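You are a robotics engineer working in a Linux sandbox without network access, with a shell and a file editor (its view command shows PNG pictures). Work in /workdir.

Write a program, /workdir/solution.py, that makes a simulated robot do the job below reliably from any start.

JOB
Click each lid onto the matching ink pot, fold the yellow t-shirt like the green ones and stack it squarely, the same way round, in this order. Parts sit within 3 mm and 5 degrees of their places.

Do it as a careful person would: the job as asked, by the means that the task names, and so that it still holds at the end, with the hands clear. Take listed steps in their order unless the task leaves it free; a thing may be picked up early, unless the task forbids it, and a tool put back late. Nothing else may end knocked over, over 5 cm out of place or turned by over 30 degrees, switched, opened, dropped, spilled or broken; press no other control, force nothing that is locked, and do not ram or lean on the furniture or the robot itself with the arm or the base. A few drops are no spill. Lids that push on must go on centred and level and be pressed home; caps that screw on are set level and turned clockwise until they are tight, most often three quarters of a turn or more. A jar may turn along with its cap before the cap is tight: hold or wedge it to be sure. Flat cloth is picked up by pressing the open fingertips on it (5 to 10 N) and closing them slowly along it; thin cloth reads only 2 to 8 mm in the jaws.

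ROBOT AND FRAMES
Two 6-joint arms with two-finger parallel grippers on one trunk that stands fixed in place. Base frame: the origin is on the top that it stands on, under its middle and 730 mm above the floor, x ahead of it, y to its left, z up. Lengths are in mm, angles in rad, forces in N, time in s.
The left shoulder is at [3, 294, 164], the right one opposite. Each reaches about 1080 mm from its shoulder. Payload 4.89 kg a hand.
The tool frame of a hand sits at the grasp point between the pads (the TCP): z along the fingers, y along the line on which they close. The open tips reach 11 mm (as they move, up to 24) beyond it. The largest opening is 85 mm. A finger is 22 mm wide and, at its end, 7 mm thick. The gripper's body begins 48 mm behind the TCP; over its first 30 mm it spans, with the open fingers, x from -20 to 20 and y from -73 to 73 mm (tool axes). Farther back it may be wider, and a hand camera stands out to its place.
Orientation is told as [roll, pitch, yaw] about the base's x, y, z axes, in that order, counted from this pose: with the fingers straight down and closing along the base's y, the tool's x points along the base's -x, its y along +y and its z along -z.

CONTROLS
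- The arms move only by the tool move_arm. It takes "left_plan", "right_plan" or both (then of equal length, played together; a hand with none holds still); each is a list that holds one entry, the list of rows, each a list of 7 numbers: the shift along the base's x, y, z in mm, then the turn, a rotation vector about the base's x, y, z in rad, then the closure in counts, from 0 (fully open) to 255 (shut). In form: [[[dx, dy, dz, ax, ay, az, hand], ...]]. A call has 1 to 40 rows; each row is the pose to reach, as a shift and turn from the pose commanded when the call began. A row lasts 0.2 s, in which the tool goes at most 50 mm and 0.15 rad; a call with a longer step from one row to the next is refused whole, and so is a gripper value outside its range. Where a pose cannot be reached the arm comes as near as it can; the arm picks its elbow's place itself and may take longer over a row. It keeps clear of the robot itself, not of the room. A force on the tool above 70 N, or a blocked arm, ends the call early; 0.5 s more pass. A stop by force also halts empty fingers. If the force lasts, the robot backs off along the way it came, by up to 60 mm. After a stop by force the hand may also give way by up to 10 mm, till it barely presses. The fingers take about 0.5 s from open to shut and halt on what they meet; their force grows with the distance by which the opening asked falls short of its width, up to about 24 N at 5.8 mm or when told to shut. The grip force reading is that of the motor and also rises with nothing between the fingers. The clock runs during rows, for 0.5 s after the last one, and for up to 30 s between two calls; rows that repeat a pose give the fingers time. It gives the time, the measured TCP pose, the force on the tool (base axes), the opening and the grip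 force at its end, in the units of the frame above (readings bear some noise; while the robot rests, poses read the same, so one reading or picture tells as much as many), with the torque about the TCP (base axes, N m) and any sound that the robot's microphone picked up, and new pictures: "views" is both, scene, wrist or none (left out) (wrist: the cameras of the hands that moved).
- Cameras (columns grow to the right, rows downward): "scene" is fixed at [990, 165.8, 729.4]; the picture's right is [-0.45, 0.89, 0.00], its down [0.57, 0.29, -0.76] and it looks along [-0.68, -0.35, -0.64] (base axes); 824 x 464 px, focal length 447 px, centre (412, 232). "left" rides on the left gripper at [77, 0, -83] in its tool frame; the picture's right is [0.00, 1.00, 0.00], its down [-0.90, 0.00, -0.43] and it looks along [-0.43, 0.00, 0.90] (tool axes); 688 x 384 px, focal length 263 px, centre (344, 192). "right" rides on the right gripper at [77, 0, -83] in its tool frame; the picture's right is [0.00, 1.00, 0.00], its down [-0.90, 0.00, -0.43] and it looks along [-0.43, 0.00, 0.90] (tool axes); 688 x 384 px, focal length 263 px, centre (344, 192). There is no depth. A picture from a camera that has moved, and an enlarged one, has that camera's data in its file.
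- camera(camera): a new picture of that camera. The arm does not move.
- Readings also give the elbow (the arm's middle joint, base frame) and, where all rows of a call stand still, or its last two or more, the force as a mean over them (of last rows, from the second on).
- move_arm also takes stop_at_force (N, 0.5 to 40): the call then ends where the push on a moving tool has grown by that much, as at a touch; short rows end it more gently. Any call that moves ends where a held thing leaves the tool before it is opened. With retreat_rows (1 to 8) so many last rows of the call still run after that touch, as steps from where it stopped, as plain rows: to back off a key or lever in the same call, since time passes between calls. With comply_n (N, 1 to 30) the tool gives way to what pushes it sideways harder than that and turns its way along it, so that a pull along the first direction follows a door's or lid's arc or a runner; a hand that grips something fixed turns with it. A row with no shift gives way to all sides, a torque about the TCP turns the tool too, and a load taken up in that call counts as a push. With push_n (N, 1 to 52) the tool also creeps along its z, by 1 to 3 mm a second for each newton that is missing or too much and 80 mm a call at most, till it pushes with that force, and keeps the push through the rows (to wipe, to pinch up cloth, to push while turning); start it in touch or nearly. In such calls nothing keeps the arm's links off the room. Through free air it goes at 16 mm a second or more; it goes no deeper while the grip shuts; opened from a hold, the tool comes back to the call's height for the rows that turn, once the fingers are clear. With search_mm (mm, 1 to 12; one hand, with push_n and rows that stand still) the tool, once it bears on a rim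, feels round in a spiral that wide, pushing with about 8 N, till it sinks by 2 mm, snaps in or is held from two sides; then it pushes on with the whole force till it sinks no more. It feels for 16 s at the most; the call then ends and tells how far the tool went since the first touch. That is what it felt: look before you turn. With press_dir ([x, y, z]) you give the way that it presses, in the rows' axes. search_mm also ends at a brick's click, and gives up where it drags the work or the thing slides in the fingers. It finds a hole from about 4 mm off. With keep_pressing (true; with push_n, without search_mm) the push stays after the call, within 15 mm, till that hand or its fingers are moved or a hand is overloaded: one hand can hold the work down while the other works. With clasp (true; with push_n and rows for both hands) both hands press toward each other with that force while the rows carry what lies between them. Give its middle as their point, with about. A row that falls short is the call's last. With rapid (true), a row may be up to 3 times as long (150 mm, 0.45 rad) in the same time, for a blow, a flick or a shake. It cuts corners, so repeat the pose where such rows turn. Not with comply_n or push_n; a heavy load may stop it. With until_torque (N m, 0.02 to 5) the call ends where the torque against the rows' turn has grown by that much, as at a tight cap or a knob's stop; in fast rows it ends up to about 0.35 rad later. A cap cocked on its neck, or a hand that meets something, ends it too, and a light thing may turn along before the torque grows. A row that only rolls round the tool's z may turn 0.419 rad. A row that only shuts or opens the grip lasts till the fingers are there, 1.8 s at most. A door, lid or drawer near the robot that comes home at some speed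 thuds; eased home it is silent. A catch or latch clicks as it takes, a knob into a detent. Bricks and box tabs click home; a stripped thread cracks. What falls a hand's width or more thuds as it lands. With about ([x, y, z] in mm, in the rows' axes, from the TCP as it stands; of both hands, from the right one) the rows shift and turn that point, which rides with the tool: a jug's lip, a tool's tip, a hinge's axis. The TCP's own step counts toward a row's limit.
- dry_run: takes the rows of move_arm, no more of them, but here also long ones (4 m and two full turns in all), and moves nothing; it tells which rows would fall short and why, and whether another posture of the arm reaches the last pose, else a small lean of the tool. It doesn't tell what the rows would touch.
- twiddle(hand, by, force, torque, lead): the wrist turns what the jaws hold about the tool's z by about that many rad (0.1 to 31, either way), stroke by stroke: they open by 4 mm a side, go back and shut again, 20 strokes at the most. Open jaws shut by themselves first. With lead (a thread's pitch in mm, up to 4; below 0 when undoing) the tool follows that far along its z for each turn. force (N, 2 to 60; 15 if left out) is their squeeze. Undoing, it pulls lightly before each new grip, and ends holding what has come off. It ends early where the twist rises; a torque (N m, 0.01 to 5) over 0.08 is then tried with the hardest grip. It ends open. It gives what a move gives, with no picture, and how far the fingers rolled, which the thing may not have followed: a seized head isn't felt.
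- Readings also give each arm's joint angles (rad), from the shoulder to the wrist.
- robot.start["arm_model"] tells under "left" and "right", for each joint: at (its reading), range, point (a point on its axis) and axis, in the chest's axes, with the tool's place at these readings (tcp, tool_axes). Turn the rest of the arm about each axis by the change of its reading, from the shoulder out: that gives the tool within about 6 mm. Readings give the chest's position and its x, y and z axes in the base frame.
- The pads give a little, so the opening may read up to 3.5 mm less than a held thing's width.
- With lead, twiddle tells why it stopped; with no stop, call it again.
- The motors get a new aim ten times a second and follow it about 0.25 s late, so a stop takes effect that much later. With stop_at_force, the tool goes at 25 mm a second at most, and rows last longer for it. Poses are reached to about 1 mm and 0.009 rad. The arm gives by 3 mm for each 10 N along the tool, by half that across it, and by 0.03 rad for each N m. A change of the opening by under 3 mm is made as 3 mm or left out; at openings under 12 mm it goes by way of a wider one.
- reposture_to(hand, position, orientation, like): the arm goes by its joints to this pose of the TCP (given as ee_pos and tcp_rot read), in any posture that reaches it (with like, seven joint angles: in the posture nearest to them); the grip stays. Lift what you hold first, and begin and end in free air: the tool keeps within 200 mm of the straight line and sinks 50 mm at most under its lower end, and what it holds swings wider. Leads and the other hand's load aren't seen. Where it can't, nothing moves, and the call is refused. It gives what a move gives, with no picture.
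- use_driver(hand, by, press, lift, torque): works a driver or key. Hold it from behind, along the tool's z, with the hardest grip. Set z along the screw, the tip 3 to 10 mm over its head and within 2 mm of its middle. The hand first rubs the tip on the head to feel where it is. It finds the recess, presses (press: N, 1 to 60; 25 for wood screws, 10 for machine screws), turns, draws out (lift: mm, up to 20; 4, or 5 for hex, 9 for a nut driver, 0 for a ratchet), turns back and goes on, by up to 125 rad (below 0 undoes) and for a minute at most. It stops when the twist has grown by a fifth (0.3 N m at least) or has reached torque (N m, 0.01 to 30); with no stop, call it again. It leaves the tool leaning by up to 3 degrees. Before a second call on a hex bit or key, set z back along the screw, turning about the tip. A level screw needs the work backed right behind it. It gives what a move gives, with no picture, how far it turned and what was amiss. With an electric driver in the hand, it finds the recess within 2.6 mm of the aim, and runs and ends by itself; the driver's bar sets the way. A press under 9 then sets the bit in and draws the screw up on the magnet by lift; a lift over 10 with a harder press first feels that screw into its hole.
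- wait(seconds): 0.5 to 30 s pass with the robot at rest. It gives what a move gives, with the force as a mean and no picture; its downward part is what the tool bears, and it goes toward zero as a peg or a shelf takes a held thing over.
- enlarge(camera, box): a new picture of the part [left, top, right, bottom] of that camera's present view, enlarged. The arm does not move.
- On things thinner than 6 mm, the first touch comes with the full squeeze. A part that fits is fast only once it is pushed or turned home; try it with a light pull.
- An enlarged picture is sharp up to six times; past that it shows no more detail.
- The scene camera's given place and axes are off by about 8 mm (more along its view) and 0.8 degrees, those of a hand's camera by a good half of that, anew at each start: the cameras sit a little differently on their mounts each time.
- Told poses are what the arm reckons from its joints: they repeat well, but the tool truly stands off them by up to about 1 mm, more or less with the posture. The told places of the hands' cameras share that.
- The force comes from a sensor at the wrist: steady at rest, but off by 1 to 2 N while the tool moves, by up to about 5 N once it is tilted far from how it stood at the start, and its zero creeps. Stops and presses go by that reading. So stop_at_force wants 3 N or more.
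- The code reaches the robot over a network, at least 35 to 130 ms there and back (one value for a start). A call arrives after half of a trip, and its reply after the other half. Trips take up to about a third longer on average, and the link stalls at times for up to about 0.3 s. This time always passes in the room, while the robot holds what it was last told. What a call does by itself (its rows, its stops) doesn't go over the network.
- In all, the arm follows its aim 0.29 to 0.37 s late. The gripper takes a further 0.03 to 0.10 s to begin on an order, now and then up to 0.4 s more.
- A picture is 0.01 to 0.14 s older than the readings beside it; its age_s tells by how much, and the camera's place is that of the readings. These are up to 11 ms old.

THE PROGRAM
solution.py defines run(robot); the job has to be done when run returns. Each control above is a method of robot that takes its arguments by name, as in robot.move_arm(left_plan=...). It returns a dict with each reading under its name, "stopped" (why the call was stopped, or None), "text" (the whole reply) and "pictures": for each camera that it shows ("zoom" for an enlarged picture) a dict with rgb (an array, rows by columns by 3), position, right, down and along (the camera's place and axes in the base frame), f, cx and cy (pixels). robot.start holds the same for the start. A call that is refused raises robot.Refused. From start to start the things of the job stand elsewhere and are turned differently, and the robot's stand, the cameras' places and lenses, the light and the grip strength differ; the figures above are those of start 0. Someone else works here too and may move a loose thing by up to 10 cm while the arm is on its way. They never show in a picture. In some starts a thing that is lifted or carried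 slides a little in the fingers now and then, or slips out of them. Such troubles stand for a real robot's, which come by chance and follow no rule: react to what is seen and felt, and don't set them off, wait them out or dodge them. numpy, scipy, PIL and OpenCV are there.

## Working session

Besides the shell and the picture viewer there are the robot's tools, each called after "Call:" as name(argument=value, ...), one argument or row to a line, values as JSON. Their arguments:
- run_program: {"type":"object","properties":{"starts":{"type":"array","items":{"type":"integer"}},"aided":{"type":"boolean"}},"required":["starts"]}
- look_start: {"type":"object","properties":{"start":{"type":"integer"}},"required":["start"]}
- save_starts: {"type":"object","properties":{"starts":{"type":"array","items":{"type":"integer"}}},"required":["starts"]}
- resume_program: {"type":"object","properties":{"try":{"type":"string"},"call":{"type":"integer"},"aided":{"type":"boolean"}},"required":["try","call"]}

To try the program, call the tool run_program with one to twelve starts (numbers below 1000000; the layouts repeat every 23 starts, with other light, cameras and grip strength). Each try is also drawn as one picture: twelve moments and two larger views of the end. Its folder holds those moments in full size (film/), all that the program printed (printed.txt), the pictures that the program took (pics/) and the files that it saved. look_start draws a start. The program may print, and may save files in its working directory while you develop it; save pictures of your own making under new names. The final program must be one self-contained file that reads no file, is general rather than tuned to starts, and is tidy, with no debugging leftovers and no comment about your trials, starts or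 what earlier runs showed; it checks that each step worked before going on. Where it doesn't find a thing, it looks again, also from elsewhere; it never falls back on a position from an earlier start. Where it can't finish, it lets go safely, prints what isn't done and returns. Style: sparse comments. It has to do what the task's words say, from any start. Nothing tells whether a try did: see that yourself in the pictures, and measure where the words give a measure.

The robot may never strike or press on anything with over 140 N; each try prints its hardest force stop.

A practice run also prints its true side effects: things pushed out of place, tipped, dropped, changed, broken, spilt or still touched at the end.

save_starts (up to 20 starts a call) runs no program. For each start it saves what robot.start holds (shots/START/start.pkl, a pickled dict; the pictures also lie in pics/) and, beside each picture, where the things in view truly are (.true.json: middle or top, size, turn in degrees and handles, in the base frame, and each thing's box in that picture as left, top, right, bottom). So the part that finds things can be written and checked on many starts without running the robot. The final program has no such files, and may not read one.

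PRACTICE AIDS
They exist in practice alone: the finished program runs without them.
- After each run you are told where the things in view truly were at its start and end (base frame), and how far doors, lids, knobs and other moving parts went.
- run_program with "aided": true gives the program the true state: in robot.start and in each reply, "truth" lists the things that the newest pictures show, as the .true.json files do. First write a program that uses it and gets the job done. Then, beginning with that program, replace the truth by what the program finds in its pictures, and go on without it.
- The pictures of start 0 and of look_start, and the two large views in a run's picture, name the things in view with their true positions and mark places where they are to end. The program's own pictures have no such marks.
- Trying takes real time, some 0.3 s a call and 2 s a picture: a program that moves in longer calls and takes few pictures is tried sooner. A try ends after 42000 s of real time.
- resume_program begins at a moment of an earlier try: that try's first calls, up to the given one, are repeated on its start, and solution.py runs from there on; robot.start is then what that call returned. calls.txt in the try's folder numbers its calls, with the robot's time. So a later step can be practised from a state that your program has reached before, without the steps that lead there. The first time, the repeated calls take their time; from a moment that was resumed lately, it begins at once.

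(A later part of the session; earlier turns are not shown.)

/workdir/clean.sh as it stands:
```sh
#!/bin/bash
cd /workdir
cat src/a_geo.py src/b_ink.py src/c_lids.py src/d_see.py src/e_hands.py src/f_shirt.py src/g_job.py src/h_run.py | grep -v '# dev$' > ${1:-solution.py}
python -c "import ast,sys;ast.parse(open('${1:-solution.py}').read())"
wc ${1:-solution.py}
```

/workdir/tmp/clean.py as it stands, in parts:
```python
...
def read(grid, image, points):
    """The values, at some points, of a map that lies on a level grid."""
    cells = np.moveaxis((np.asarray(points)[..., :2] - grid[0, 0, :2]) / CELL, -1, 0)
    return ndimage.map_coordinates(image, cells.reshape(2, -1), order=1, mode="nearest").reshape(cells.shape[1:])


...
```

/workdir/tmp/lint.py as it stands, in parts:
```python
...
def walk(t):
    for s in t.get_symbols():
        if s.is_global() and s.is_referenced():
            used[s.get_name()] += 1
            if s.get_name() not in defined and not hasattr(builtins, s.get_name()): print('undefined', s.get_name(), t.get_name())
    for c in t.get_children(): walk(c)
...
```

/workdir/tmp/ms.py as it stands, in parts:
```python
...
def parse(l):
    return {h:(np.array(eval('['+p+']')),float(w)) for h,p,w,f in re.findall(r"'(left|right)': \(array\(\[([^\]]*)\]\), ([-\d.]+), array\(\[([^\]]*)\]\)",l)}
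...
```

View /workdir/runs/054_start217/film.png

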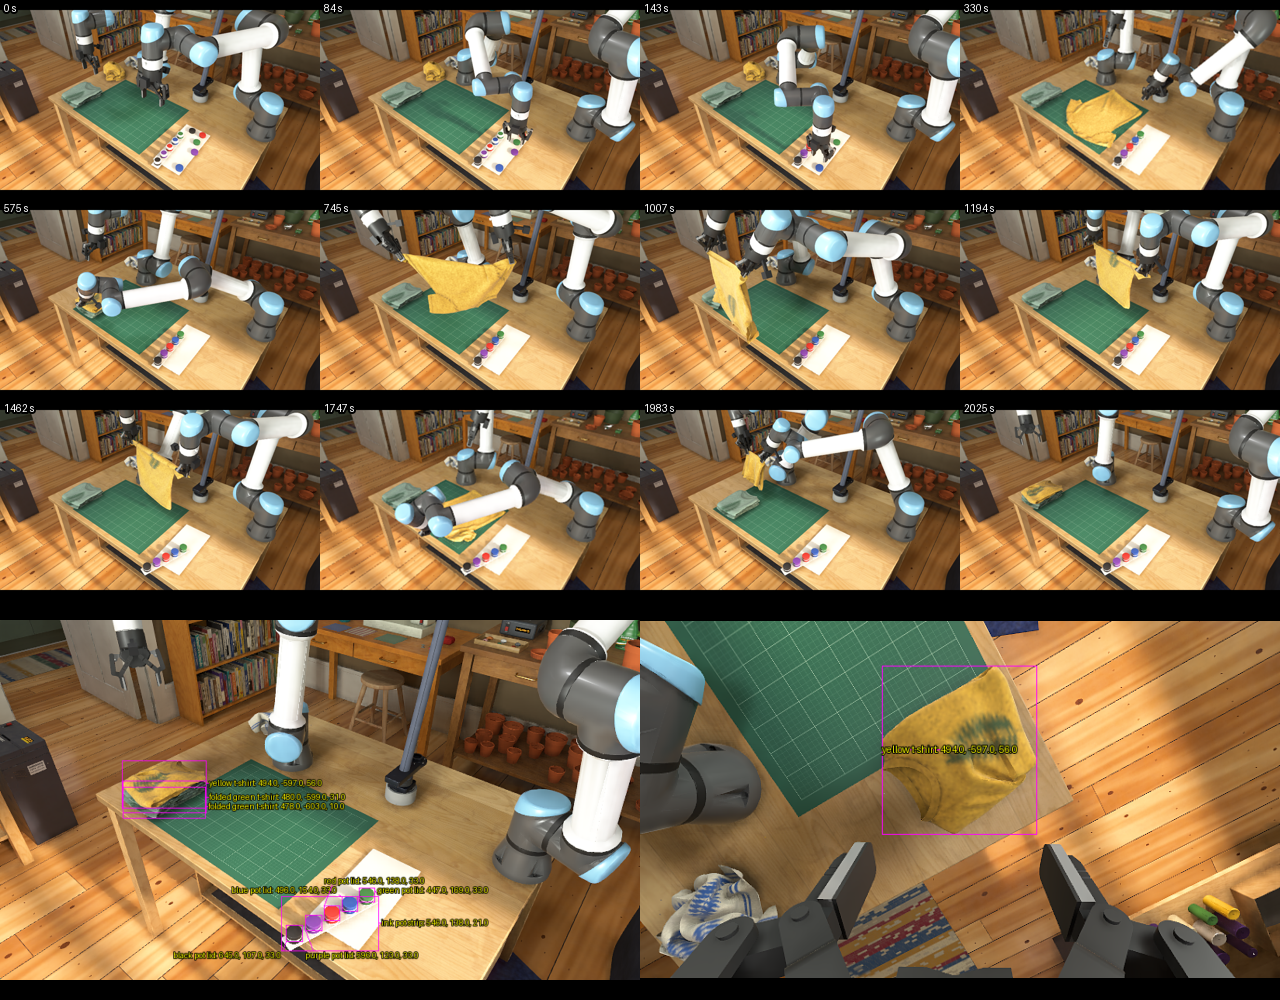

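```bash
cd /workdir/tmp && cat seq.py en.py | head -80; cat ../src/d_see.py | sed -n 150,368p
```

```text
from c4 import *
import glob
def seq(dirs,pat='v_*.pkl',k=0.62,half=300,skip=0,cols=9):
    rows=[]
    for d in dirs:
        ims=[]
        for f in sorted(glob.glob(d+'/'+pat))[skip:]:
            pic,t=loadpk(f); P=find_shirt(pic,t['centre'] if t else [480,-280,0])
            if P is None: continue
            im=draw(P,half=half,k=1,marks=t['own_corners'] if t else ())
            im=cv2.resize(im,None,fx=k,fy=k,interpolation=cv2.INTER_AREA)
            cv2.putText(im,d.split('start')[-1]+' '+f.split('/v_')[-1][:-4],(3,12),0,.42,(255,255,255),1)
            ims.append(im)
        while len(ims)%cols: ims.append(0*ims[0])
        rows+=[np.hstack(ims[i:i+cols]) for i in range(0,len(ims),cols)]
    cv2.imwrite('a.png',np.vstack(rows))
if __name__=='__main__':
    seq(['../runs/%s_start%s'%(sys.argv[1],s) for s in sys.argv[2].split(',')],**eval('dict(%s)'%(sys.argv[3] if len(sys.argv)>3 else '')))
# en.py RUN tag : last picture with this tag for every start, with the pile's outline
from mv import *
import glob,re
run,tag=sys.argv[1:3]; H=int(sys.argv[3]) if len(sys.argv)>3 else 250; which=int(sys.argv[4]) if len(sys.argv)>4 else -1
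ims=[]
for d in sorted(glob.glob('../runs/%s_start*'%run),key=lambda d:int(d.split('start')[-1])):
    fs=sorted(glob.glob(d+'/v_*%s.pkl'%tag))
    if not fs: continue
    f=fs[which]; pic,t=pickle.load(open(f,'rb')); z=58 if tag in('end','home') else 10
    c=t[0]['centre'] if t else find_shirt(pic,pic['position'],z=z).middle
    half=160 if tag in('end','half','home') else 250
    im=plan(f,c[:2],half=half,z=z,cell=2*half/H)[:H,:H].copy()
    cv2.putText(im,'%s n%d z%d'%(d.split('start')[-1],len(fs),t[0]['top_z'] if t else 0),(3,13),0,.45,(255,255,255),1); ims.append(im)
cols=1500//H; ims+=[0*ims[0]]*(-len(ims)%cols)
cv2.imwrite('a.png',np.vstack([np.hstack(ims[i:i+cols]) for i in range(0,len(ims),cols)]))
    width, length, top = 186.0, 224.0, 42.0

    def __init__(self, lie):
        self.lie = lie

    def distance(self, points):
        return outside(*self.lie.local(points), self.width, self.length)

    def face(self, toward):
        """From its middle to the foot of the side that is pushed to slide it in a direction."""
        return 5 * Z - ((self.length if abs(toward @ self.lie.down) > 0.7 else self.width) / 2 + 6) * toward


def find_pile(pic, middle):
    """The pile of pale green shirts in a picture: how well it shows, from 0 to 1, and its axes."""
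    grid, _, (r, g, b), seen = from_above(pic, middle, 400, Pile.top)
    colours = np.dstack([cv2.medianBlur(g - r, 3), cv2.medianBlur(r - b, 3)])
    own, lie = np.array([0.16, 0.0]), Lie(middle, 0.0)
    searches = (((0.13, 0.19), 6, 260, np.arange(30) * np.pi / 30), (0.11, 3, 60, np.arange(60) * np.pi / 60),
                (0.11, 1, 6, np.arange(-5, 6) * 0.008))
    for leeway, step, reach, turns in searches:
        like = np.where(seen, np.clip(2 - 1.5 * (np.abs(colours - own) / leeway).max(-1), 0, 1), 0.5)
        down, across = np.mgrid[-132:133:step, -120:121:step]
        depth = -outside(across, down - 7, 181, 206)
        fit, lie = best_match(partial(read, grid, like), depth, step, lie.neck, reach, lie.angle + turns)
        on = Pile(lie).distance(grid) < -20
        own = np.median(colours[on], 0)
        if ((colours[on][:, 0] > own[0] + 0.08) * lie.local(grid[on])[1]).sum() < 0:
            lie = Lie(lie.spot(0, 14), lie.angle + np.pi)
    return fit, lie


def extent(values, where, at_about):
    """The least and the greatest of the values that lie nearest to some line."""
    off = np.abs(where - at_about)
    near = values[off < off.min() + 3]
    return near.min(), near.max()


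def centred(cells, lie, rows):
    """Axes turned and shifted onto the middle line of some rows of cells, and the width of these."""
    across, down = lie.local(cells)
    sides = np.array([extent(across, down, row) for row in rows])
    slope, offset, *_ = theilslopes(sides.mean(1), rows, method="joint")
    return Lie(lie.spot(offset, 0.0), lie.angle + np.arctan(slope)), np.median(np.diff(sides)) + CELL


def box_of(patch, lie):
    """The axes at the upper end, the length and the width of an oblong that lies roughly along some axes."""
    cells = patch.points * [1, 1, 0]
    for _ in range(2):
        down = lie.local(cells)[1]
        lie, width = centred(cells, lie, np.linspace(down.min() + 45, down.max() - 35, 12))
    across, down = lie.local(patch.outline * [1, 1, 0])
    upper = down[np.abs(across) < 60].min() - CELL / 2
    lower = np.median(down[(np.abs(across) < 70) & (down > down.max() - 40)]) + CELL / 2
    return Lie(lie.spot(0, upper), lie.angle), lower - upper, width


def corners_of(patch, lie):
    """Across and down along some axes, the two lower corners of an oblong."""
    across, down = lie.local(patch.points * [1, 1, 0])
    corners = {}
    for s in (1, -1):
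        side, end = np.percentile(s * across, 99), down.max()
        for _ in range(2):
            end = np.median([extent(down, s * across, side - u)[1] for u in (10, 16, 22)])
            side = np.median([extent(s * across, down, end - u)[1] for u in (15, 25, 35)])
        corners[s] = (s * (side + CELL / 2), end + CELL / 2)
    return corners


def bulge_of(patch, lie):
    """What sticks out most at a long side of an oblong: by how much, its outermost point, and the way in."""
    lie, length, _ = box_of(patch, lie)
    across, down = lie.local(patch.points * [1, 1, 0])
    rows, found = np.arange(22, length - 20, 4.0), []
    for s in (1, -1):
        side = np.array([extent(s * across, down, row)[1] for row in rows]) + CELL / 2
        out = side - np.percentile(side, 35)
        k = ndimage.uniform_filter1d(out, 5).argmax()
        found.append((out.max(), lie.spot(s * side.max(), rows[k]), -s * lie.left))
    return max(found, key=lambda bulge: bulge[0])


SHAPE = np.array([(44, -8), (130, 32), (228, 115), (180, 185), (158, 172), (160, 435)], float)
CUFF, HEM = SHAPE[2], SHAPE[5]
NECK = np.array([(0, 13), (24, 10), (48, -8), (62, 3), (130, 36)], float)


class Lie:
    """A shirt's own axes: across from its middle line, and down from its neck toward its hem."""

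    def __init__(self, neck, angle):
        self.neck, self.angle, self.down, self.left = at(neck, 0), angle, level(angle), level(angle + np.pi / 2)

    def spot(self, across, down):
        return self.neck + np.multiply.outer(across, self.left) + np.multiply.outer(down, self.down)

    def local(self, points):
        return (points - self.neck) @ self.left, (points - self.neck) @ self.down


def neck_of(cells, lie):
    """Where neck and shoulders fit the upper edge of some cells, across and down, and how much of them is missing."""
    across, down = lie.local(cells)
    columns = np.arange(-170, 171, 4.0)
    edge = np.array([extent(down, across, u)[0] for u in columns])
    fits = []
    for middle in range(-50, 51, 2):
        near = np.abs(columns - middle) < 116
        rest = edge[near] - np.interp(np.abs(columns[near] - middle), *NECK.T)
        rest -= np.clip(np.polyfit(columns[near], rest, 1)[0], -0.1, 0.1) * (columns[near] - middle)
        top = np.median(rest)
        fits.append((np.abs(rest - top).mean(), middle, top, np.percentile(rest - top, 95)))
    return min(fits)[1:]


def collar_of(shirt, lie):
    """The middle of the bowed seam at the collar's front, near the start of some axes; None if it does not show."""
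    light = np.log(shirt.rgb[..., 1] + 8.0)
    seam = np.sqrt(np.clip(ndimage.grey_closing(light, 4) - light, 0, 0.15)) * (shirt.depths > 5)
    middles = lie.spot(*np.mgrid[-70:71:2.0, -20:51:2.0].reshape(2, -1))
    bow = np.array([level(lie.angle + a) for a in np.linspace(-1.15, 1.15, 40)])
    on, beside = (read(shirt.grid, seam, middles[:, None] + radius * bow) for radius in (54, 61))
    match = (on - beside).mean(1)
    say('collar', match.max())  # dev
    return middles[match.argmax()] if match.max() > 0.11 else None


def marks_of(shirt, lie):
    """On each side, the outermost points of a shirt's upper part and of its lower end."""
    edge = shirt.outline * [1, 1, 0]
    across, down = lie.local(edge)
    return ({s: edge[np.argmax(s * across - 0.25 * down - 999 * (down > 250))] for s in (1, -1)},
            {s: edge[np.argmax(s * across + down - 999 * (s * across > HEM[0] + 30))] for s in (1, -1)})


def yoke_of(shirt):
    """How well the shoulders with both sleeves fit an outline, and the shirt's axes by them."""
    down, across = np.mgrid[-48:209:4.0, -272:273:4.0]
    shape = np.vstack([NECK[0], SHAPE, SHAPE[::-1] * [-1, 1]]).astype(np.float32)
    depth = np.vectorize(lambda *point: cv2.pointPolygonTest(shape, point, True))(across, down)
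    angles = np.arange(72) * np.pi / 36
    fit, lie = best_match(lambda points: shirt.depth(points) > 0, depth, 4, shirt.middle, 220, angles)
    return fit, Lie(lie.spot(0, -80), lie.angle)


def trunk_of(shirt):
    """How well the hem with the sides above it fits an outline, and the shirt's axes by them."""
    across, up = np.meshgrid(np.arange(-196, 197, 4.0), np.arange(-36, 181, 4.0))
    depth = np.minimum(HEM[0] - 3 - np.abs(across), up)
    inner, outer = (depth > 2) & (depth < 30), depth < -6
    template = (inner / inner.sum() - outer / outer.sum()).astype(np.float32)
    x, y = np.meshgrid(np.arange(-360, 361, 4.0), np.arange(-360, 361, 4.0))
    found = []
    for angle in np.arange(90) * np.pi / 45:
        grid = Lie(shirt.middle, angle).spot(x, -y)
        match = cv2.matchTemplate((shirt.depth(grid) > 0).astype(np.float32), template, cv2.TM_CCORR)
        row, column = np.unravel_index(match.argmax(), match.shape)
        found.append((match.max(), Lie(grid[row + 9, column + 49] - HEM[1] * level(angle), angle)))
    return max(found, key=lambda fit: fit[0])


class Body:
    """What an outline tells of the shirt: whether and where hem and cuffs show, and how much length is missing."""

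    def __init__(self, shirt):
        fit, lie = trunk_of(shirt)
        cells = shirt.points * [1, 1, 0]
        self.shirt, self.short, self.rough = shirt, np.inf, np.inf
        self.fit = fit  # dev
        if fit > 0.76:
            lie = centred(cells, lie, np.linspace(235, 385, 10))[0]
            across, down = lie.local(cells)
            hem = np.median([extent(down, across, u)[1] for u in range(-125, 126, 50)])
            lie = Lie(lie.spot(0, hem - HEM[1]), lie.angle)
            middle, self.short, self.rough = neck_of(cells, lie)
            if self.flat():
                neck = lie.spot(middle, self.short)
                lie = Lie(neck, heading(lie.spot(0, HEM[1]) - neck))
        self.mark(lie, fit > 0.76)
        self.has_hem = fit > (0.86 if self.has_cuffs else 0.945)
        if not (self.has_hem or self.has_cuffs):
            fit, lie = yoke_of(shirt)
            self.mark(lie, fit > 0.67)
        r, g, _ = np.log(shirt.rgb[shirt.depths > 8] + 8.0).T
        ink = (g - r > np.median(g - r) + 0.07) & (r < np.median(r) - 0.2)
        self.shows_print = CELL ** 2 * ink.sum() >= 400
        self.print = CELL ** 2 * ink.sum()  # dev

    def mark(self, lie, sure):
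        self.lie, (self.cuff, self.hem) = lie, marks_of(self.shirt, lie)
        self.wings = [s * lie.local(cuff)[0] for s, cuff in self.cuff.items()]
        self.has_cuffs = sure and min(self.wings) > 185

    def flat(self, lenience=6):
        return self.short < 21 + 3 * lenience and self.rough < 9 + lenience


FINGER = np.array([(215, 228), (254, 228), (254, 275), (225, 358), (180, 384),
                   (0, 384), (0, 365), (40, 332), (125, 315), (170, 270)])


def robot_pixels(arms, camera, pic):
    """The pixels of a camera's whole picture that show the robot."""
    mask = np.zeros(pic["rgb"].shape[:2], np.uint8)
    if camera in HANDS:
        cv2.fillPoly(mask, [FINGER.astype(np.int32), ([688, 0] + [-1, 1] * FINGER).astype(np.int32)], 1)
    bodies = [part(limbs(h, arms.angles(h))[2], slice(0, 7 if h == camera else None)) for h in HANDS]
    for first, second, radii in [(a[0], b[0], r) for a, b, r in bodies] + [MAST]:
        for a, b, radius in zip(first, second, radii):
            for centre in np.linspace(a, b, int(norm(b - a) / 15) + 2):
                ray = unit(centre - pic["position"])
                u = unit(np.cross(ray, pic["right"] + 0.3 * pic["down"]))
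                rim = centre + 1.1 * radius * (RING[::6, :2] @ [u, np.cross(ray, u)])
                if ((rim - pic["position"]) @ pic["along"]).min() > 15:
                    cv2.fillConvexPoly(mask, project(pic, rim).astype(np.int32), 1)
    return mask
```

```bash
cd /workdir/tmp && python seq.py 054 217 "k=0.6,cols=8,skip=4"; python -c "
import cv2; print(cv2.imread('a.png').shape)"
```

```text
(1260, 1440, 3)
```

View /workdir/tmp/a.png

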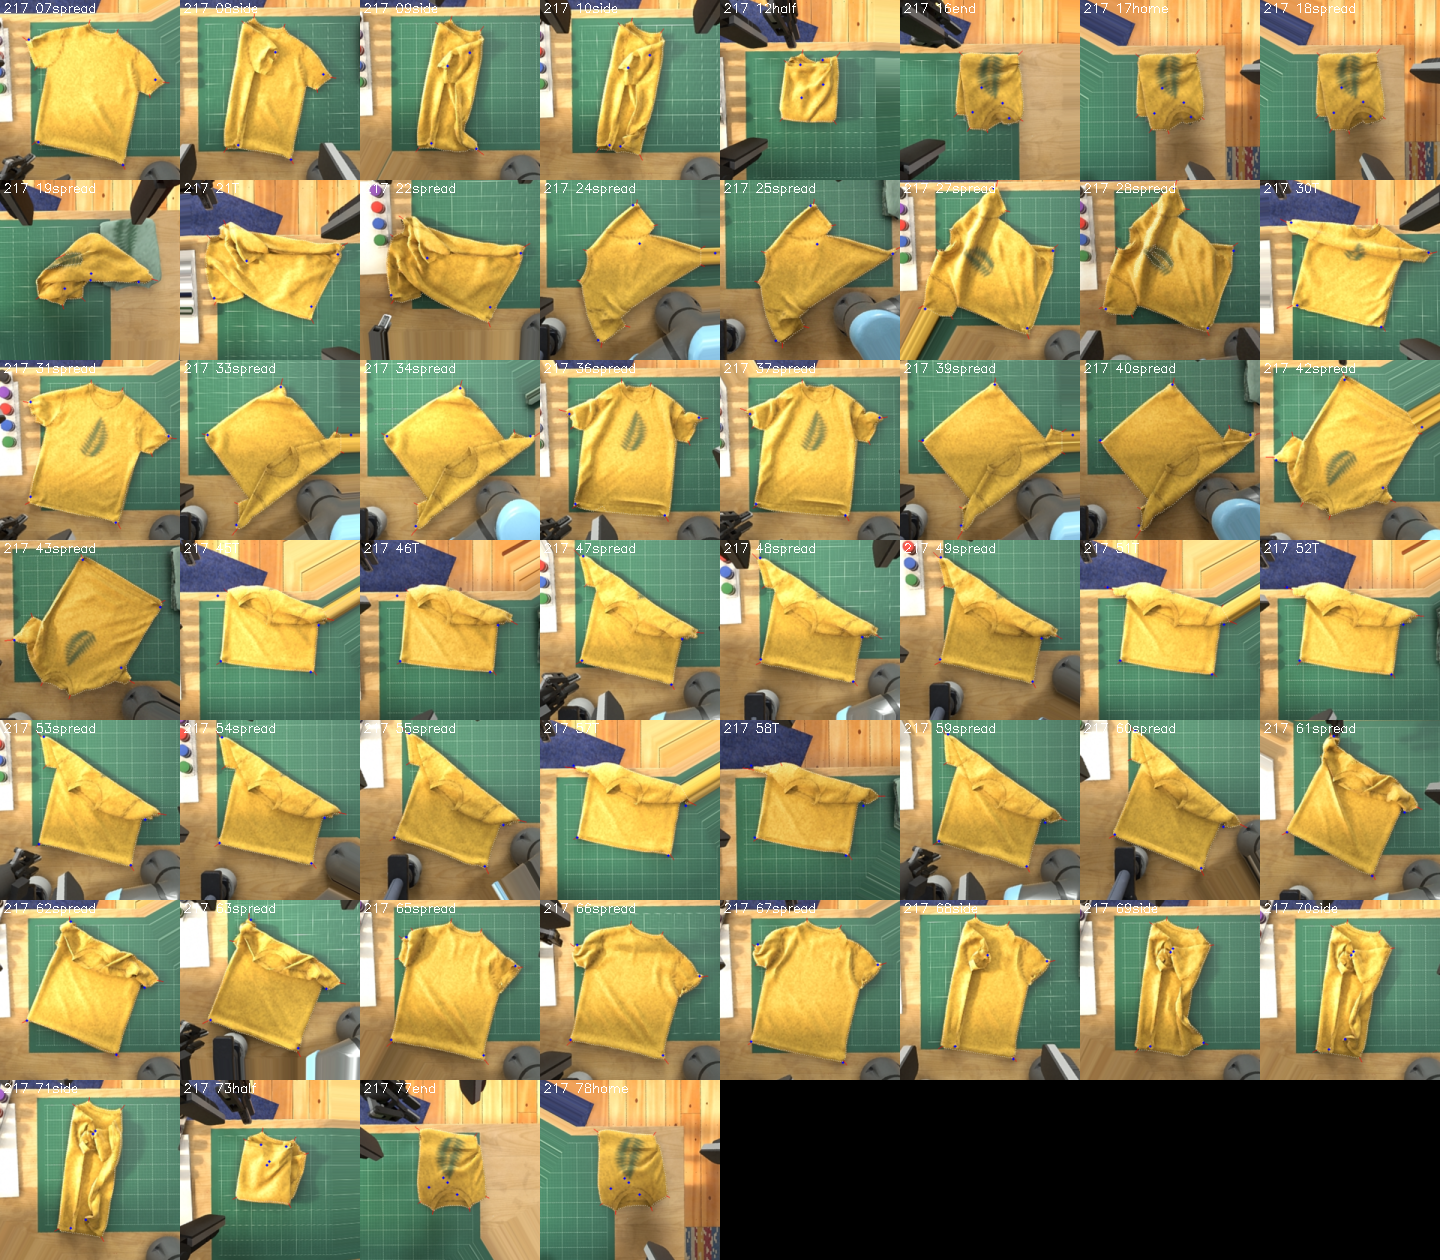

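```bash
cd /workdir && cat > tmp/sig.py <<'EOF'
import ast, sys, inspect, importlib.util, collections
path = sys.argv[1]; src = open(path).read(); tree = ast.parse(src)
spec = importlib.util.spec_from_file_location('s', path); M = importlib.util.module_from_spec(spec); spec.loader.exec_module(M)
funcs, meths = {}, collections.defaultdict(list)
for k, v in vars(M).items():
    if getattr(v, '__module__', None) != 's': continue
    funcs[k] = v
    if inspect.isclass(v):
        for n, f in vars(v).items():
            if inspect.isfunction(f): meths[n].append(f)
def check(node, target, args, kws, part):
    if any(isinstance(a, ast.Starred) for a in args) or any(k.arg is None for k in kws): part = True
    n = sum(not isinstance(a, ast.Starred) for a in args); kw = {k.arg: 0 for k in kws if k.arg}
    if isinstance(target, ast.Name) and target.id in funcs: cands = [(funcs[target.id], 0)]
    elif isinstance(target, ast.Attribute) and target.attr in meths:
        base = ast.unparse(target.value)
        if base in ('np', 'cv2', 'ndimage') or base.endswith('robot'): return
        cands = [(f, 1) for f in meths[target.attr]]
    else: return
    errs = []
    for f, extra in cands:
        try:
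            s = inspect.signature(f); b = (s.bind_partial if part else s.bind)(*([None] * extra), *[ast.unparse(a) for a in args if not isinstance(a, ast.Starred)], **kw)
            names = set(s.parameters)
            if not any(isinstance(a, ast.Starred) for a in args):
                for p, a in b.arguments.items():
                    if isinstance(a, str) and a in names and a != p: print('order?', node.lineno, p, '<-', a, '|', ast.unparse(node)[:110])
            return
        except TypeError as e: errs.append(str(e))
    print('BAD', node.lineno, ast.unparse(node)[:110], errs)
for node in ast.walk(tree):
    if isinstance(node, ast.Call):
        if isinstance(node.func, ast.Name) and node.func.id == 'partial': check(node, node.args[0], node.args[1:], node.keywords, True)
        else: check(node, node.func, node.args, node.keywords, False)
# attributes read on our own objects that nothing defines
stored = {n.attr for n in ast.walk(tree) if isinstance(n, ast.Attribute) and isinstance(n.ctx, ast.Store)}
for v in funcs.values():
    if inspect.isclass(v): stored |= set(dir(v))
import numpy as np
known = stored | set(dir(np.ndarray)) | set(dir(dict)) | set(dir(list)) | set(dir(str)) | set(dir(set))
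odd = {(ast.unparse(n)) for n in ast.walk(tree) if isinstance(n, ast.Attribute) and n.attr not in known and ast.unparse(n).split('.')[0] not in ('np', 'cv2', 'ndimage', 'Rotation')}
print('odd attrs', sorted(o[-50:] for o in odd))
EOF
./clean.sh tmp/clean.py && python tmp/sig.py tmp/clean.py
```

```text
  2461  16865 126372 tmp/clean.pyTraceback (most recent call last):
  File "/workdir/tmp/sig.py", line 34, in <module>
    else: check(node, node.func, node.args, node.keywords, False)
          ~~~~~^^^^^^^^^^^^^^^^^^^^^^^^^^^^^^^^^^^^^^^^^^^^^^^^^^
  File "/workdir/tmp/sig.py", line 23, in check
    s = inspect.signature(f); b = (s.bind_partial if part else s.bind)(*([None] * extra), *[ast.unparse(a) for a in args if not isinstance(a, ast.Starred)], **kw)
    return Signature.from_callable(obj, follow_wrapped=follow_wrapped,
           ~~~~~~~~~~~~~~~~~~~~~~~^^^^^^^^^^^^^^^^^^^^^^^^^^^^^^^^^^^^
                                   globals=globals, locals=locals, eval_str=eval_str)
                                   ^^^^^^^^^^^^^^^^^^^^^^^^^^^^^^^^^^^^^^^^^^^^^^^^^^
    return _signature_from_callable(obj, sigcls=cls,
                                    follow_wrapper_chains=follow_wrapped,
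                                    globals=globals, locals=locals, eval_str=eval_str)
    raise ValueError(
        'no signature found for builtin type {!r}'.format(obj))
ValueError: no signature found for builtin type <class 's.Unfinished'>
```

```bash
cd /workdir && sed -n 1,476p src/a_geo.py
```

```text
import re
from functools import partial
from itertools import combinations, product

import cv2
import numpy as np
from scipy import ndimage
from scipy.optimize import least_squares, linear_sum_assignment
from scipy.spatial.transform import Rotation
from scipy.stats import theilslopes

HANDS = ("left", "right")
OTHER = {"left": "right", "right": "left"}
Z = np.array([0.0, 0.0, 1.0])
DOWN = np.diag([-1.0, 1.0, -1.0])
CAM_AT = np.array([77.0, 0.0, -83.0])
CAM_TILT = 0.4435


class Unfinished(Exception):
    pass


# ---------------------------------------------------------------- geometry

def norm(v):
    return np.linalg.norm(v, axis=-1)


def dot(a, b):
    return (a * b).sum(-1)


def unit(v):
    v = np.asarray(v, float)
    return v / np.maximum(norm(v), 1e-9)[..., None]


def wrap(a, period=2 * np.pi):
    return (a + period / 2) % period - period / 2


def at(p, z):
    return np.array([p[0], p[1], z], float)


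def heading(v):
    return float(np.arctan2(v[1], v[0]))


def level(angle):
    return np.array([np.cos(angle), np.sin(angle), 0.0])


def turn(v):
    return Rotation.from_rotvec(v).as_matrix()


def rotvec(m):
    return Rotation.from_matrix(m).as_rotvec()


def tool(yaw=0.0, pitch=0.0, roll=0.0):
    return Rotation.from_euler("xyz", [roll, pitch, yaw]).as_matrix() @ DOWN


def lean(r, toward, angle):
    """The tool tipped so that its fingers point more toward a level direction."""
    return turn(unit(np.cross(at(toward, 0), Z)) * angle) @ r


def tip_to(normal):
    """The smallest rotation that takes the vertical to a direction."""
    x, y, z = normal
    return np.array([[1 - x * x / (1 + z), -x * y / (1 + z), x],
                     [-x * y / (1 + z), 1 - y * y / (1 + z), y],
                     [-x, -y, z]])


def counts(width):
    return float(np.clip(255 * (1 - width / 85.0), 0, 255))


def project(pic, points):
    d = np.asarray(points, float) - pic["position"]
    u = np.stack([d @ pic["right"], d @ pic["down"]], -1) / np.maximum(d @ pic["along"], 1e-3)[..., None]
    return pic["f"] * u * (1 + pic["bend"] * np.minimum(dot(u, u), 3))[..., None] + [pic["cx"], pic["cy"]]


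def on_plane(pic, pixels, z):
    u = seen = (np.asarray(pixels, float) - [pic["cx"], pic["cy"]]) / pic["f"]
    for _ in range(3):
        u = seen / (1 + pic["bend"] * np.minimum(dot(u, u), 3))[..., None]
    d = pic["along"] + u[..., :1] * pic["right"] + u[..., 1:] * pic["down"]
    return pic["position"] + d * (z - pic["position"][2]) / np.minimum(d[..., 2:], -1e-6)


def corrected(pic, error):
    """A picture's camera data, put right for how the camera sits on its mount and for its lens."""
    axes = np.stack([pic["right"], pic["down"], pic["along"]], 1)
    right, down, along = (axes @ turn(error[3:6])).T
    return {**pic, "position": pic["position"] + axes @ error[:3], "right": right, "down": down, "along": along,
            "f": pic["f"] * (1 + error[6]), "bend": pic.get("bend", 0.0) + error[7]}


# ---------------------------------------------------------------- the arms' shape

UPPER, FORE, OFFSET, WRIST, FLANGE = 425.0, 392.2, 134.0, 100.0, 242.0
BASES = {"left": np.array([60.0, 420.0, 164.0]), "right": np.array([60.0, -420.0, 164.0])}
SIDE = {"left": -1.0, "right": 1.0}
LIMITS = np.array([[-2.92, -1.6, 0.2, -1.1, 0.3, -2.98], [2.92, 1.9, 2.8, 4.7, 2.85, 2.98]])
# base, shoulder, upper arm, elbow, forearm, three wrist links, knuckles, camera, fingers
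RADII = np.array([66.0, 62, 52, 58, 42, 44, 42, 46, 34, 24, 18])
MAST = (np.array([[0, 0, 0], [0, 0, 0], [-60, 0, 75]], float), np.array([[0, 0, 1200], [0, 0, 45], [35, 0, 75]], float),
        np.array([18.0, 42, 32]))
PARKING = (-2.8, -2.1, -1.4, -0.7, 0.0, 0.7)
MAST_ROOM = np.array([15.0, 15, 30, 18, 18, 15, 15, 15, 15, 15])[:, None]


def joints(hand, p, r):
    """Joint angles for tool poses; NaN where a pose is out of reach."""
    side, z = SIDE[hand], r[..., 2]
    w = p - FLANGE * z - BASES[hand]
    with np.errstate(invalid="ignore"):
        base = wrap(np.arctan2(w[..., 1], w[..., 0]) - side * np.arcsin(OFFSET / norm(w[..., :2])))
        out = np.stack([np.cos(base), np.sin(base), 0 * base], -1)
        across = np.cross(Z, out)
        link = unit(np.cross(z, across))
        u, v = dot(w - WRIST * link, out), w[..., 2] - WRIST * link[..., 2]
        elbow = np.arccos((u * u + v * v - UPPER ** 2 - FORE ** 2) / (2 * UPPER * FORE))
        shoulder = np.arctan2(u, v) - np.arctan2(FORE * np.sin(elbow), UPPER + FORE * np.cos(elbow))
        bend = 1.8 + wrap(shoulder + elbow - np.arctan2(dot(link, out), link[..., 2]) + np.pi / 2 - 1.8)
        swing = np.arccos(np.clip(side * dot(z, across), -1, 1))
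    roll = np.arctan2(dot(link, r[..., 1]), -dot(link, r[..., 0]))
    return np.stack([side * base, shoulder, elbow, bend, swing, side * roll], -1)


def limbs(hand, q):
    """For rows of joint angles: the TCP, the tool axes and the arm as capsules (ends, ends, radii)."""
    side = SIDE[hand]
    base, shoulder, elbow, bend, swing, roll = np.atleast_2d(q).T[..., None]
    out = np.concatenate([np.cos(base), side * np.sin(base), 0 * base], -1)
    n = side * np.cross(Z, out)

    def aim(angle):
        return np.sin(angle) * out + np.cos(angle) * Z

    foot = BASES[hand] + 0 * out
    knee = foot + UPPER * aim(shoulder)
    wrist = knee + FORE * aim(shoulder + elbow)
    link = aim(shoulder + elbow - bend + np.pi / 2)
    z = np.cos(swing) * n + np.sin(swing) * side * np.cross(n, link)
    x = -np.cos(roll) * link - side * np.sin(roll) * np.cross(z, link)
    y = np.cross(z, x)
    centre = wrist + OFFSET * n + WRIST * link
    p = centre + FLANGE * z
    ends = [(foot - 150 * Z, foot + 15 * Z), (foot + 40 * n, foot + 160 * n), (foot + 138 * n, knee + 138 * n),
            (knee + 20 * n, knee + 150 * n), (knee + 7 * n, wrist + 7 * n), (wrist - 10 * n, wrist + 130 * n),
            (wrist + OFFSET * n - 15 * link, centre), (centre - 20 * z, p - 110 * z),
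            (p - 35 * y - 70 * z, p + 35 * y - 70 * z), (p - 50 * x - 100 * z, p + 80 * x - 100 * z),
            (p - 50 * z, p + 5 * z)]
    first, second = (np.stack(e, 1) for e in zip(*ends))
    return p, np.stack([x, y, z], -1), (first, second, RADII)


def part(capsules, which):
    return capsules[0][..., which, :], capsules[1][..., which, :], capsules[2][which]


def gaps(first, second):
    """Distances between the surfaces of every capsule of one set and every capsule of another."""
    a, b = (e[..., :, None, :] for e in first[:2])
    c, d = (e[..., None, :, :] for e in second[:2])
    u, v, w = b - a, d - c, a - c
    uu, vv, uv, uw, vw = dot(u, u) + 1e-6, dot(v, v) + 1e-6, dot(u, v), dot(u, w), dot(v, w)
    s = np.clip((uv * vw - vv * uw) / (uu * vv - uv ** 2 + 1e-6), 0, 1)
    t = np.clip((uv * s + vw) / vv, 0, 1)
    s = np.clip((uv * t - uw) / uu, 0, 1)
    return norm(w + s[..., None] * u - t[..., None] * v) - first[2][:, None] - second[2]


def lowest(body):
    return np.minimum(body[0], body[1])[:, 3:, 2] - RADII[3:]


def room(hand, q, other=None, floor=None):
    """Spare clearance of each row of joint angles, in mm; below zero the posture is not to be used."""
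    q = np.atleast_2d(q)
    body = limbs(hand, q)[2]
    fixed = part(limbs(OTHER[hand], np.zeros(6))[2], [0])
    spare = [300 * np.minimum(q - LIMITS[0], LIMITS[1] - q),
             gaps(part(body, slice(7, None)), part(body, slice(0, 3))) - 50,
             gaps(part(body, [8, 9]), part(body, [4])) - [[42], [15]],
             gaps(part(body, [4, 5, 6]), part(body, [0, 1])) - 42,
             gaps(part(body, slice(1, None)), MAST) - MAST_ROOM,
             gaps(part(body, slice(1, None)), fixed if other is None else limbs(OTHER[hand], other)[2]) - 24]
    spare.append(lowest(body)[:, :-1] - 8 if floor is None else lowest(body) - floor)
    spare.append(UPPER * np.sin(q[:, 1]) + FORE * np.sin(q[:, 1] + q[:, 2])
                 + WRIST * np.cos(q[:, 1] + q[:, 2] - q[:, 3]) - 60)
    return np.nan_to_num(np.min([s.reshape(len(q), -1).min(1) for s in spare], 0), nan=-999.0)


def parked(angle):
    return np.array([angle, -0.35, 1.2, 0.85, np.pi / 2, 0.0])


def between(first, second, step=45.0, spin=0.14):
    """Poses along the straight way from one pose to another, without the first."""
    (p0, r0), (p1, r1) = first, second
    w = rotvec(r1 @ r0.T)
    n = int(np.ceil(max(norm(p1 - p0) / step, norm(w) / spin, 1)))
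    f = np.arange(1, n + 1)[:, None] / n
    return p0 + f * (p1 - p0), turn(f * w) @ r0


def free_way(hand, start, goal, other):
    """Poses that lead from start to goal clear of the robot and above the things on the table, or None."""
    q0, q1 = joints(hand, *start), joints(hand, *goal)
    ends = np.array([q0, q1])
    if np.isnan(q1).any():
        return None
    if np.isnan(q0).any():
        return between(start, goal)
    floor = min(lowest(limbs(hand, ends)[2]).min() - 25, 130)
    need = min(room(hand, ends, other).min() - 3, 8)

    def clear(q):
        return np.abs(np.diff(q, axis=0)).max() < 0.2 and room(hand, q, other, floor).min() >= need

    def line(a, b):
        return np.linspace(a, b, int(np.abs(b - a).max() / 0.025) + 2)

    ways = [np.vstack([q0, joints(hand, *between(start, goal, 10.0, 0.03))]), line(q0, q1)]
    q = next((w for w in ways if clear(w)), None)
    rng = np.random.default_rng(0)
    for spread in np.linspace(0.1, 0.9, 12):
        if q is not None:
            break
        middle = (q0 + q1) / 2
        via = middle + (parked(0) - middle) * rng.random((150, 1)) * [0, 1, 1, 1, 1, 0]
        via = via + rng.normal(0, spread, (150, 6))
        via = via[room(hand, via, other, floor) > need]
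        via = via[np.argsort(norm(via - q0) + norm(via - q1))][:30]
        leave = [v for v in via if clear(line(q0, v))][:8]
        enter = [v for v in via if clear(line(v, q1))][:8]
        pairs = sorted(((a, b) for a in leave for b in enter),
                       key=lambda ab: norm(ab[0] - q0) + norm(ab[1] - ab[0]) + norm(q1 - ab[1]))
        q = next((np.vstack([line(q0, a), line(a, b), line(b, q1)]) for a, b in pairs if clear(line(a, b))), None)
    if q is None:
        return None
    p, r, _ = limbs(hand, q)
    rows = [0]
    for i in range(2, len(q)):
        if norm(p[i] - p[rows[-1]]) > 47 or norm(rotvec(r[i] @ r[rows[-1]].T)) > 0.142:
            rows.append(i - 1)
    rows = rows[1:] + [len(q) - 1]
    return p[rows], r[rows]


# ---------------------------------------------------------------- moving and looking

class Arms:
    def __init__(self, robot):
        self.robot, self.last = robot, robot.start
        self.grip = {h: counts(self.width(h)) for h in HANDS}
        self.aim = {h: self.pose(h) for h in HANDS}
        self.mount = {camera: np.zeros(8) for camera in (*HANDS, "scene")}
        self.short, self.refused, self.sounds = False, [], []

    def pos(self, hand):
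        return np.array(self.last[hand + "_ee_pos"], float)

    def rot(self, hand):
        return tool(*self.last[hand + "_tcp_rot"][::-1])

    def pose(self, hand):
        return self.pos(hand), self.rot(hand)

    def angles(self, hand):
        return np.delete(self.last[hand + "_joint angles"], 2)

    def width(self, hand):
        return self.last[hand + "_grip_width"]

    def force(self, hand):
        return np.array(self.last[hand + "_force"], float)

    def heard(self, sound):
        return any(sound in line for line in self.sounds)

    def rows(self, hand, path):
        p0, r0 = self.aim[hand]
        return [[[*map(float, p - p0), *map(float, rotvec(r @ r0.T)), float(g)] for p, r, g in path]]

    def possible(self, paths):
        """Whether the arms can follow some rows from where they stand; a posture that they can't take is noted."""
        text = self.robot.dry_run(**{hand + "_plan": self.rows(hand, path) for hand, path in paths.items()})["text"]
        short = re.findall(r"(left|right) hand would fall short: row (\d+)", text)
        short and say('dry', text[:330])  # dev
        self.refused += [(hand, np.nan_to_num(joints(hand, *paths[hand][int(row) - 1][:2]))) for hand, row in short]
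        return not short

    def follow(self, paths, **options):
        """Plays one (position, axes, grip) a row for each hand named; true if all rows were played."""
        n = max(len(path) for path in paths.values())
        for first in range(0, n, 40):
            plans = {}
            for hand, path in paths.items():
                path = (list(path) + [path[-1]] * (n - len(path)))[first:first + 40]
                plans[hand + "_plan"] = self.rows(hand, path)
                *self.aim[hand], self.grip[hand] = path[-1]
            self.last = self.robot.move_arm(**plans, **options)
            self.short = "out of reach" in self.last["text"]
            self.sounds += [line for line in self.last["text"].splitlines() if line.startswith("heard")]
            ended = self.short or bool(self.last["stopped"])
            for hand in paths:
                if f"{hand} hand out of reach" in self.last["text"]:
                    self.refused.append((hand, np.nan_to_num(joints(hand, *self.aim[hand]))))
                p, r = self.pose(hand)
                force = self.force(hand)
                if ended or "push_n" in options or norm(p - self.aim[hand][0]) > 4 + 0.5 * norm(force):
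                    self.aim[hand] = (p - 0.2 * force - 0.15 * (force @ r[:, 2]) * r[:, 2], r)
            if ended:
                return False
        return True

    def route(self, goals, step=45.0, spin=0.14):
        """Rows for straight moves in step; goals maps a hand to a list of (position, axes, grip), None keeping one."""
        paths = {h: [] for h in goals}
        now = {h: (*self.aim[h], self.grip[h]) for h in goals}
        for k in range(max(len(way) for way in goals.values())):
            legs = {}
            for h, way in goals.items():
                goal = (*way[min(k, len(way) - 1)], None, None)
                legs[h] = [now[h][i] if goal[i] is None else goal[i] for i in range(3)]
            n = max(len(between(now[h][:2], legs[h][:2], step, spin)[0]) for h in goals)
            for h, (p, r, g) in legs.items():
                p0, r0, _ = now[h]
                w = rotvec(r @ r0.T)
                paths[h] += [(p0 + (p - p0) * i / n, turn(w * i / n) @ r0, g) for i in range(1, n + 1)]
                now[h] = (p, r, g)
        return paths

    def go(self, hand, *way, step=45.0, **options):
        return self.follow(self.route({hand: way}, step), **options)

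    def travel(self, hand, p, r, grip=None):
        """Goes through free air, parking the other arm where it is in the way."""
        other = OTHER[hand]
        for _ in range(3):
            way = None
            if room(hand, joints(hand, p, r), self.angles(other))[0] > -8:
                way = free_way(hand, self.aim[hand], (p, r), self.angles(other))
            if way is None:
                self.make_way(hand, joints(hand, p, r)[None])
                way = free_way(hand, self.aim[hand], (p, r), self.angles(other))
            if way is None:
                return False
            if self.follow({hand: [(*pose, self.grip[hand] if grip is None else grip) for pose in zip(*way)]}):
                return True
            if not self.short:
                return False
            self.go(hand, (self.pos(hand) + 50 * Z,))
        return False

    def travel_both(self, goals):
        """Brings the hands to their (position, axes, grip), at once where their ways stay apart."""
        if len(goals) == 2:
            ways = {h: free_way(h, self.aim[h], goal[:2], None) for h, goal in goals.items()}
            if all(way is not None for way in ways.values()):
                n = max(len(way[0]) for way in ways.values())
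                q = {h: joints(h, *way)[np.minimum(np.arange(n), len(way[0]) - 1)] for h, way in ways.items()}
                apart = gaps(limbs("left", q["left"])[2], limbs("right", q["right"])[2]).min((1, 2))
                if apart.min() > min(60, apart[0] - 5, apart[-1] - 5) and self.follow(
                        {h: [(*pose, self.grip[h] if goals[h][2] is None else goals[h][2]) for pose in zip(*way)]
                         for h, way in ways.items()}):
                    return True
        order = sorted(goals, key=lambda h: -room(h, joints(h, *goals[h][:2]), self.angles(OTHER[h]))[0])
        for hand in order * 2:
            (p, r, grip), (p0, r0) = goals[hand], self.aim[hand]
            there = norm(p0 - p) <= 3 and norm(rotvec(r0 @ r.T)) <= 0.03 and grip in (None, self.grip[hand])
            if not (there or self.travel(hand, p, r, grip)):
                return False
        return True

    def make_way(self, hand, q):
        """Parks the other arm where it leaves most room for these postures."""
        other = OTHER[hand]
        now = self.angles(other)

        def merit(angle):
            return min(room(hand, q, parked(angle)).min(), 40) - 3 * abs(angle - now[0])

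        for angle in sorted(PARKING, key=merit, reverse=True)[:3]:
            p, r, _ = limbs(other, parked(angle))
            way = free_way(other, self.aim[other], (p[0], r[0]), self.angles(hand))
            if way is not None:
                return self.follow({other: [(*pose, self.grip[other]) for pose in zip(*way)]})
        return False

    def rate(self, hand, p, r, targets=None):
        """Costs of choices, each a row of poses, with the other arm where it stands or parked.

        With targets, the hand's camera has to see the first of them from the first pose, and should see the rest."""
        q = joints(hand, p, np.broadcast_to(r, p.shape + (3,)))
        costs = np.full((1 + len(PARKING), len(q)), np.inf)
        fit = room(hand, q.reshape(-1, 6)).reshape(len(q), -1).min(1) > -6
        if not fit.any():
            return costs[0], costs[0]
        q = q[fit]
        if targets is not None:
            tcp, axes, body = limbs(hand, q[:, 0])
            ends = np.atleast_2d(targets) + 40 * Z
            sight = (*np.broadcast_arrays((tcp + axes @ CAM_AT)[:, None], ends), np.full(len(ends), 25.0))
            own = np.minimum(gaps(sight, part(body, slice(0, 6))).min(2), gaps(sight, MAST).min(2))
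        for k, other in enumerate([self.angles(OTHER[hand])] + [parked(a) for a in PARKING]):
            spare = room(hand, q.reshape(-1, 6), other).reshape(len(q), -1).min(1)
            cost = 0.4 * (k > 0)
            if targets is not None:
                clear = np.minimum(own, gaps(sight, limbs(OTHER[hand], other)[2]).min(2))
                spare = np.minimum(spare, clear[:, 0])
                cost = cost + 12 * np.clip(-clear / 25, 0, 1).mean(1)
            costs[k, fit] = np.where(spare > -6, (np.maximum(20 - spare, 0) / 12) ** 2, np.inf) + cost
        costs[:, fit] += 0.06 * np.abs(q[:, 0] - self.angles(hand)).sum(1)
        for angles in (angles for which, angles in self.refused if which == hand):
            costs[:, fit] += 5 * np.exp(-(norm(q - angles).min(1) / 0.25) ** 2)
        return costs.min(0), costs.argmin(0)

    def enter(self, hand, p, r, parking, grip=None):
        """Goes to a pose that rate() has approved, the other arm parked as it asked."""
        goals = {hand: (p, r, grip)}
        if parking:
            spot, axes, _ = limbs(OTHER[hand], parked(PARKING[parking - 1]))
            goals = {OTHER[hand]: (spot[0], axes[0], None), **goals}
        return self.travel_both(goals)

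    def view(self, target, distance, hands=HANDS, slant=0.0, side=0.0, spin=None, radius=0.0):
        """Aims a hand's camera at a target, if it can from straight above or at a slant; gives the hand or None.

        With a radius, so much around the target is kept clear of the arms and of the opened fingers."""
        tips = [tip_to(Z * np.cos(slant) + level(side) * np.sin(slant))]
        tips += [tip_to(Z * np.cos(a) + level(b) * np.sin(a))
                 for a in (0.25, 0.5, 0.75) for b in np.arange(8) * np.pi / 4]
        yaws = np.arange(12) * np.pi / 6
        r = np.array([tip @ tool(yaw, CAM_TILT - 0.15 * (radius > 0)) for tip in tips for yaw in yaws])
        back = np.repeat([tip[:, 2] for tip in tips], len(yaws), 0)
        p = target + distance * back - r @ CAM_AT
        wish = 4 * norm(back - back[0]) + (0 if spin is None else 0.7 * np.tile(np.abs(wrap(yaws - spin)), len(tips)))
        targets = [target] + [target + radius * level(a) for a in yaws if radius]
        choices = []
        for rank, hand in enumerate(hands):
            cost, parking = self.rate(hand, p[:, None], r[:, None], targets)
            cost = cost + wish + 0.5 * rank
            choices += [(cost[i], hand, i, parking[i]) for i in np.argsort(cost)[:3] if np.isfinite(cost[i])]
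        for _, hand, i, parking in sorted(choices):
            if self.enter(hand, p[i], r[i], parking, 0.0 if radius else None):
                return hand
        return None

    def picture(self, camera, box=None):
        if box is None:
            pic = self.robot.camera(camera=camera)["pictures"][camera]
        else:
            pic = self.robot.enlarge(camera=camera, box=[int(v) for v in box])["pictures"]["zoom"]
        return corrected(pic, self.mount[camera])

    def close_up(self, hand, target, half):
        """An enlarged picture of what lies within some mm of a point."""
        p, r = self.pose(hand)
        lens = {"position": p + r @ CAM_AT, "right": r[:, 1], "along": r @ [-np.sin(CAM_TILT), 0, np.cos(CAM_TILT)],
                "down": r @ [-np.cos(CAM_TILT), 0, -np.sin(CAM_TILT)], "f": 263.0, "cx": 344.0, "cy": 192.0}
        lens = corrected(lens, self.mount[hand])
        depth = max((target - lens["position"]) @ lens["along"], 50)
        size = np.clip(263 * half / depth, 32, 192) * np.array([688 / 384, 1])
        middle = np.clip(project(lens, target), size, [688, 384] - size)
        return self.picture(hand, np.round([*(middle - size), *(middle + size)]))
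```

```bash
cd /workdir && sed -i "s/    funcs\[k\] = v/    if k != 'Unfinished': funcs[k] = v/" tmp/sig.py && python tmp/sig.py tmp/clean.py; tail -22 runs/054_start226/log.txt | cut -c1-250; grep -n "goals\|^.*table" runs/054_start226/log.txt | cut -c1-600
```

```text
order? 395 hand <- other | free_way(other, self.aim[other], (p[0], r[0]), self.angles(hand))
order? 2043 lie <- goal | self.draw_back(goal, goal, hem, min(260.0, HEM[1] + 90 - below.mean()), 100)
BAD 1220 read(grid) ["missing a required argument: 'image'"]
BAD 2252 self.draw_on(shirt, lie, 40, apart=width - 36) ["missing a required argument: 'distance'"]
odd attrs [', x, x_scale=[1, 1, 1, 0.05, 0.05], max_nfev=25).x', 're.findall', 'rng.random', 'rng.uniform', 'robot.start', 'self.robot.camera', 'self.robot.dry_run', 'self.robot.enlarge', 'self.robot.move_arm', "ze), loss='soft_l1', x_scale='jac', max_nfev=30).x"]
[2408] look 7 side t=417 0.0 {'top_z': 26.0, 'own_corners': [[244.0, -354.0, 5.0], [235.0, -178.0, 19.0], [545.0, -236.0, 22.0], [528.0, -402.0, 1.0]], 'lies_open': 0.71, 'neck': [636.0, -186.0, 2.0]}
[2411] ready 3.53801056544619
[2601] pinch {'right': (array([ 0. , -0.3,  0. ,  1. ]), array([ 499.8, -394.4,    4.2]), 2.8), 'left': (array([ 1. , -0.6,  0. ,  1. ]), array([ 241.7, -335.3,    7.5]), 2.8)} []
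[2692] move True {'right': (array([ 499.7, -182.7,   18.1]), 2.4, array([-0.5,  0.3,  0.8])), 'left': (array([ 243.2, -230.5,    9.6]), 2.8, array([-1.2, -1.6,  2. ]))} []
[2729] look 8 side t=454 0.0 {'top_z': 34.0, 'own_corners': [[220.0, -218.0, 13.0], [233.0, -171.0, 20.0], [537.0, -237.0, 17.0], [519.0, -179.0, 34.0]], 'lies_open': 0.48, 'neck': [631.0, -193.0, 2.0]}
[2729] bulge 6.531994742673248 90.6311796457781 64.44034046393821 168.1983698062097
[2729] ready inf
[2729] strip 430.3102910215654 168.1983698062097 {1: (np.float64(74.33154997549704), np.float64(420.89589652274407)), -1: (np.float64(-74.16207278850678), np.float64(412.4849581601209))}
[2733] ready inf
[2733] Traceback (most recent call last):
  File "solution.py", line 2497, in attempt
    step(*args)
    ~~~~^^^^^^^
  File "solution.py", line 2469, in put_away
    if self.fold_half(self.fold_sides(body), body.lie):
       ~~~~~~~~~~~~~~^^^^^^^^^^^^^^^^^^^^^^^^^^^^^^^^^
  File "solution.py", line 2289, in fold_half
    if not self.draw_on(shirt, lie, 40, apart=width - 36):
           ~~~~~~~~~~~~^^^^^^^^^^^^^^^^^^^^^^^^^^^^^^^^^^
TypeError: Shirt.draw_on() missing 1 required positional argument: 'distance'

[2738] end t=460
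46:[395] table [ 473.4 -246.4    0. ] 0.0 510.0 442.0 221.0 253.0
48:[698] goals [(np.float64(10.0), array([ 696.6, -196.4]), 180), (np.float64(11.3), array([ 685.1, -220. ]), 173), (np.float64(12.9), array([ 690.8, -263.2]), 166), (np.float64(13.4), array([ 646.6, -196.4]), 180), (np.float64(13.4), array([ 635.1, -210. ]), 173), (np.float64(13.5), array([ 685.1, -182.9]), 187), (np.float64(15.1), array([ 673.7, -305.7]), 159), (np.float64(16.1), array([ 620.8, -243.2]), 166), (np.float64(18.6), array([ 583.7, -275.7]), 159), (np.float64(25.9), array([ 685.1, -232.9]), 187)]
```

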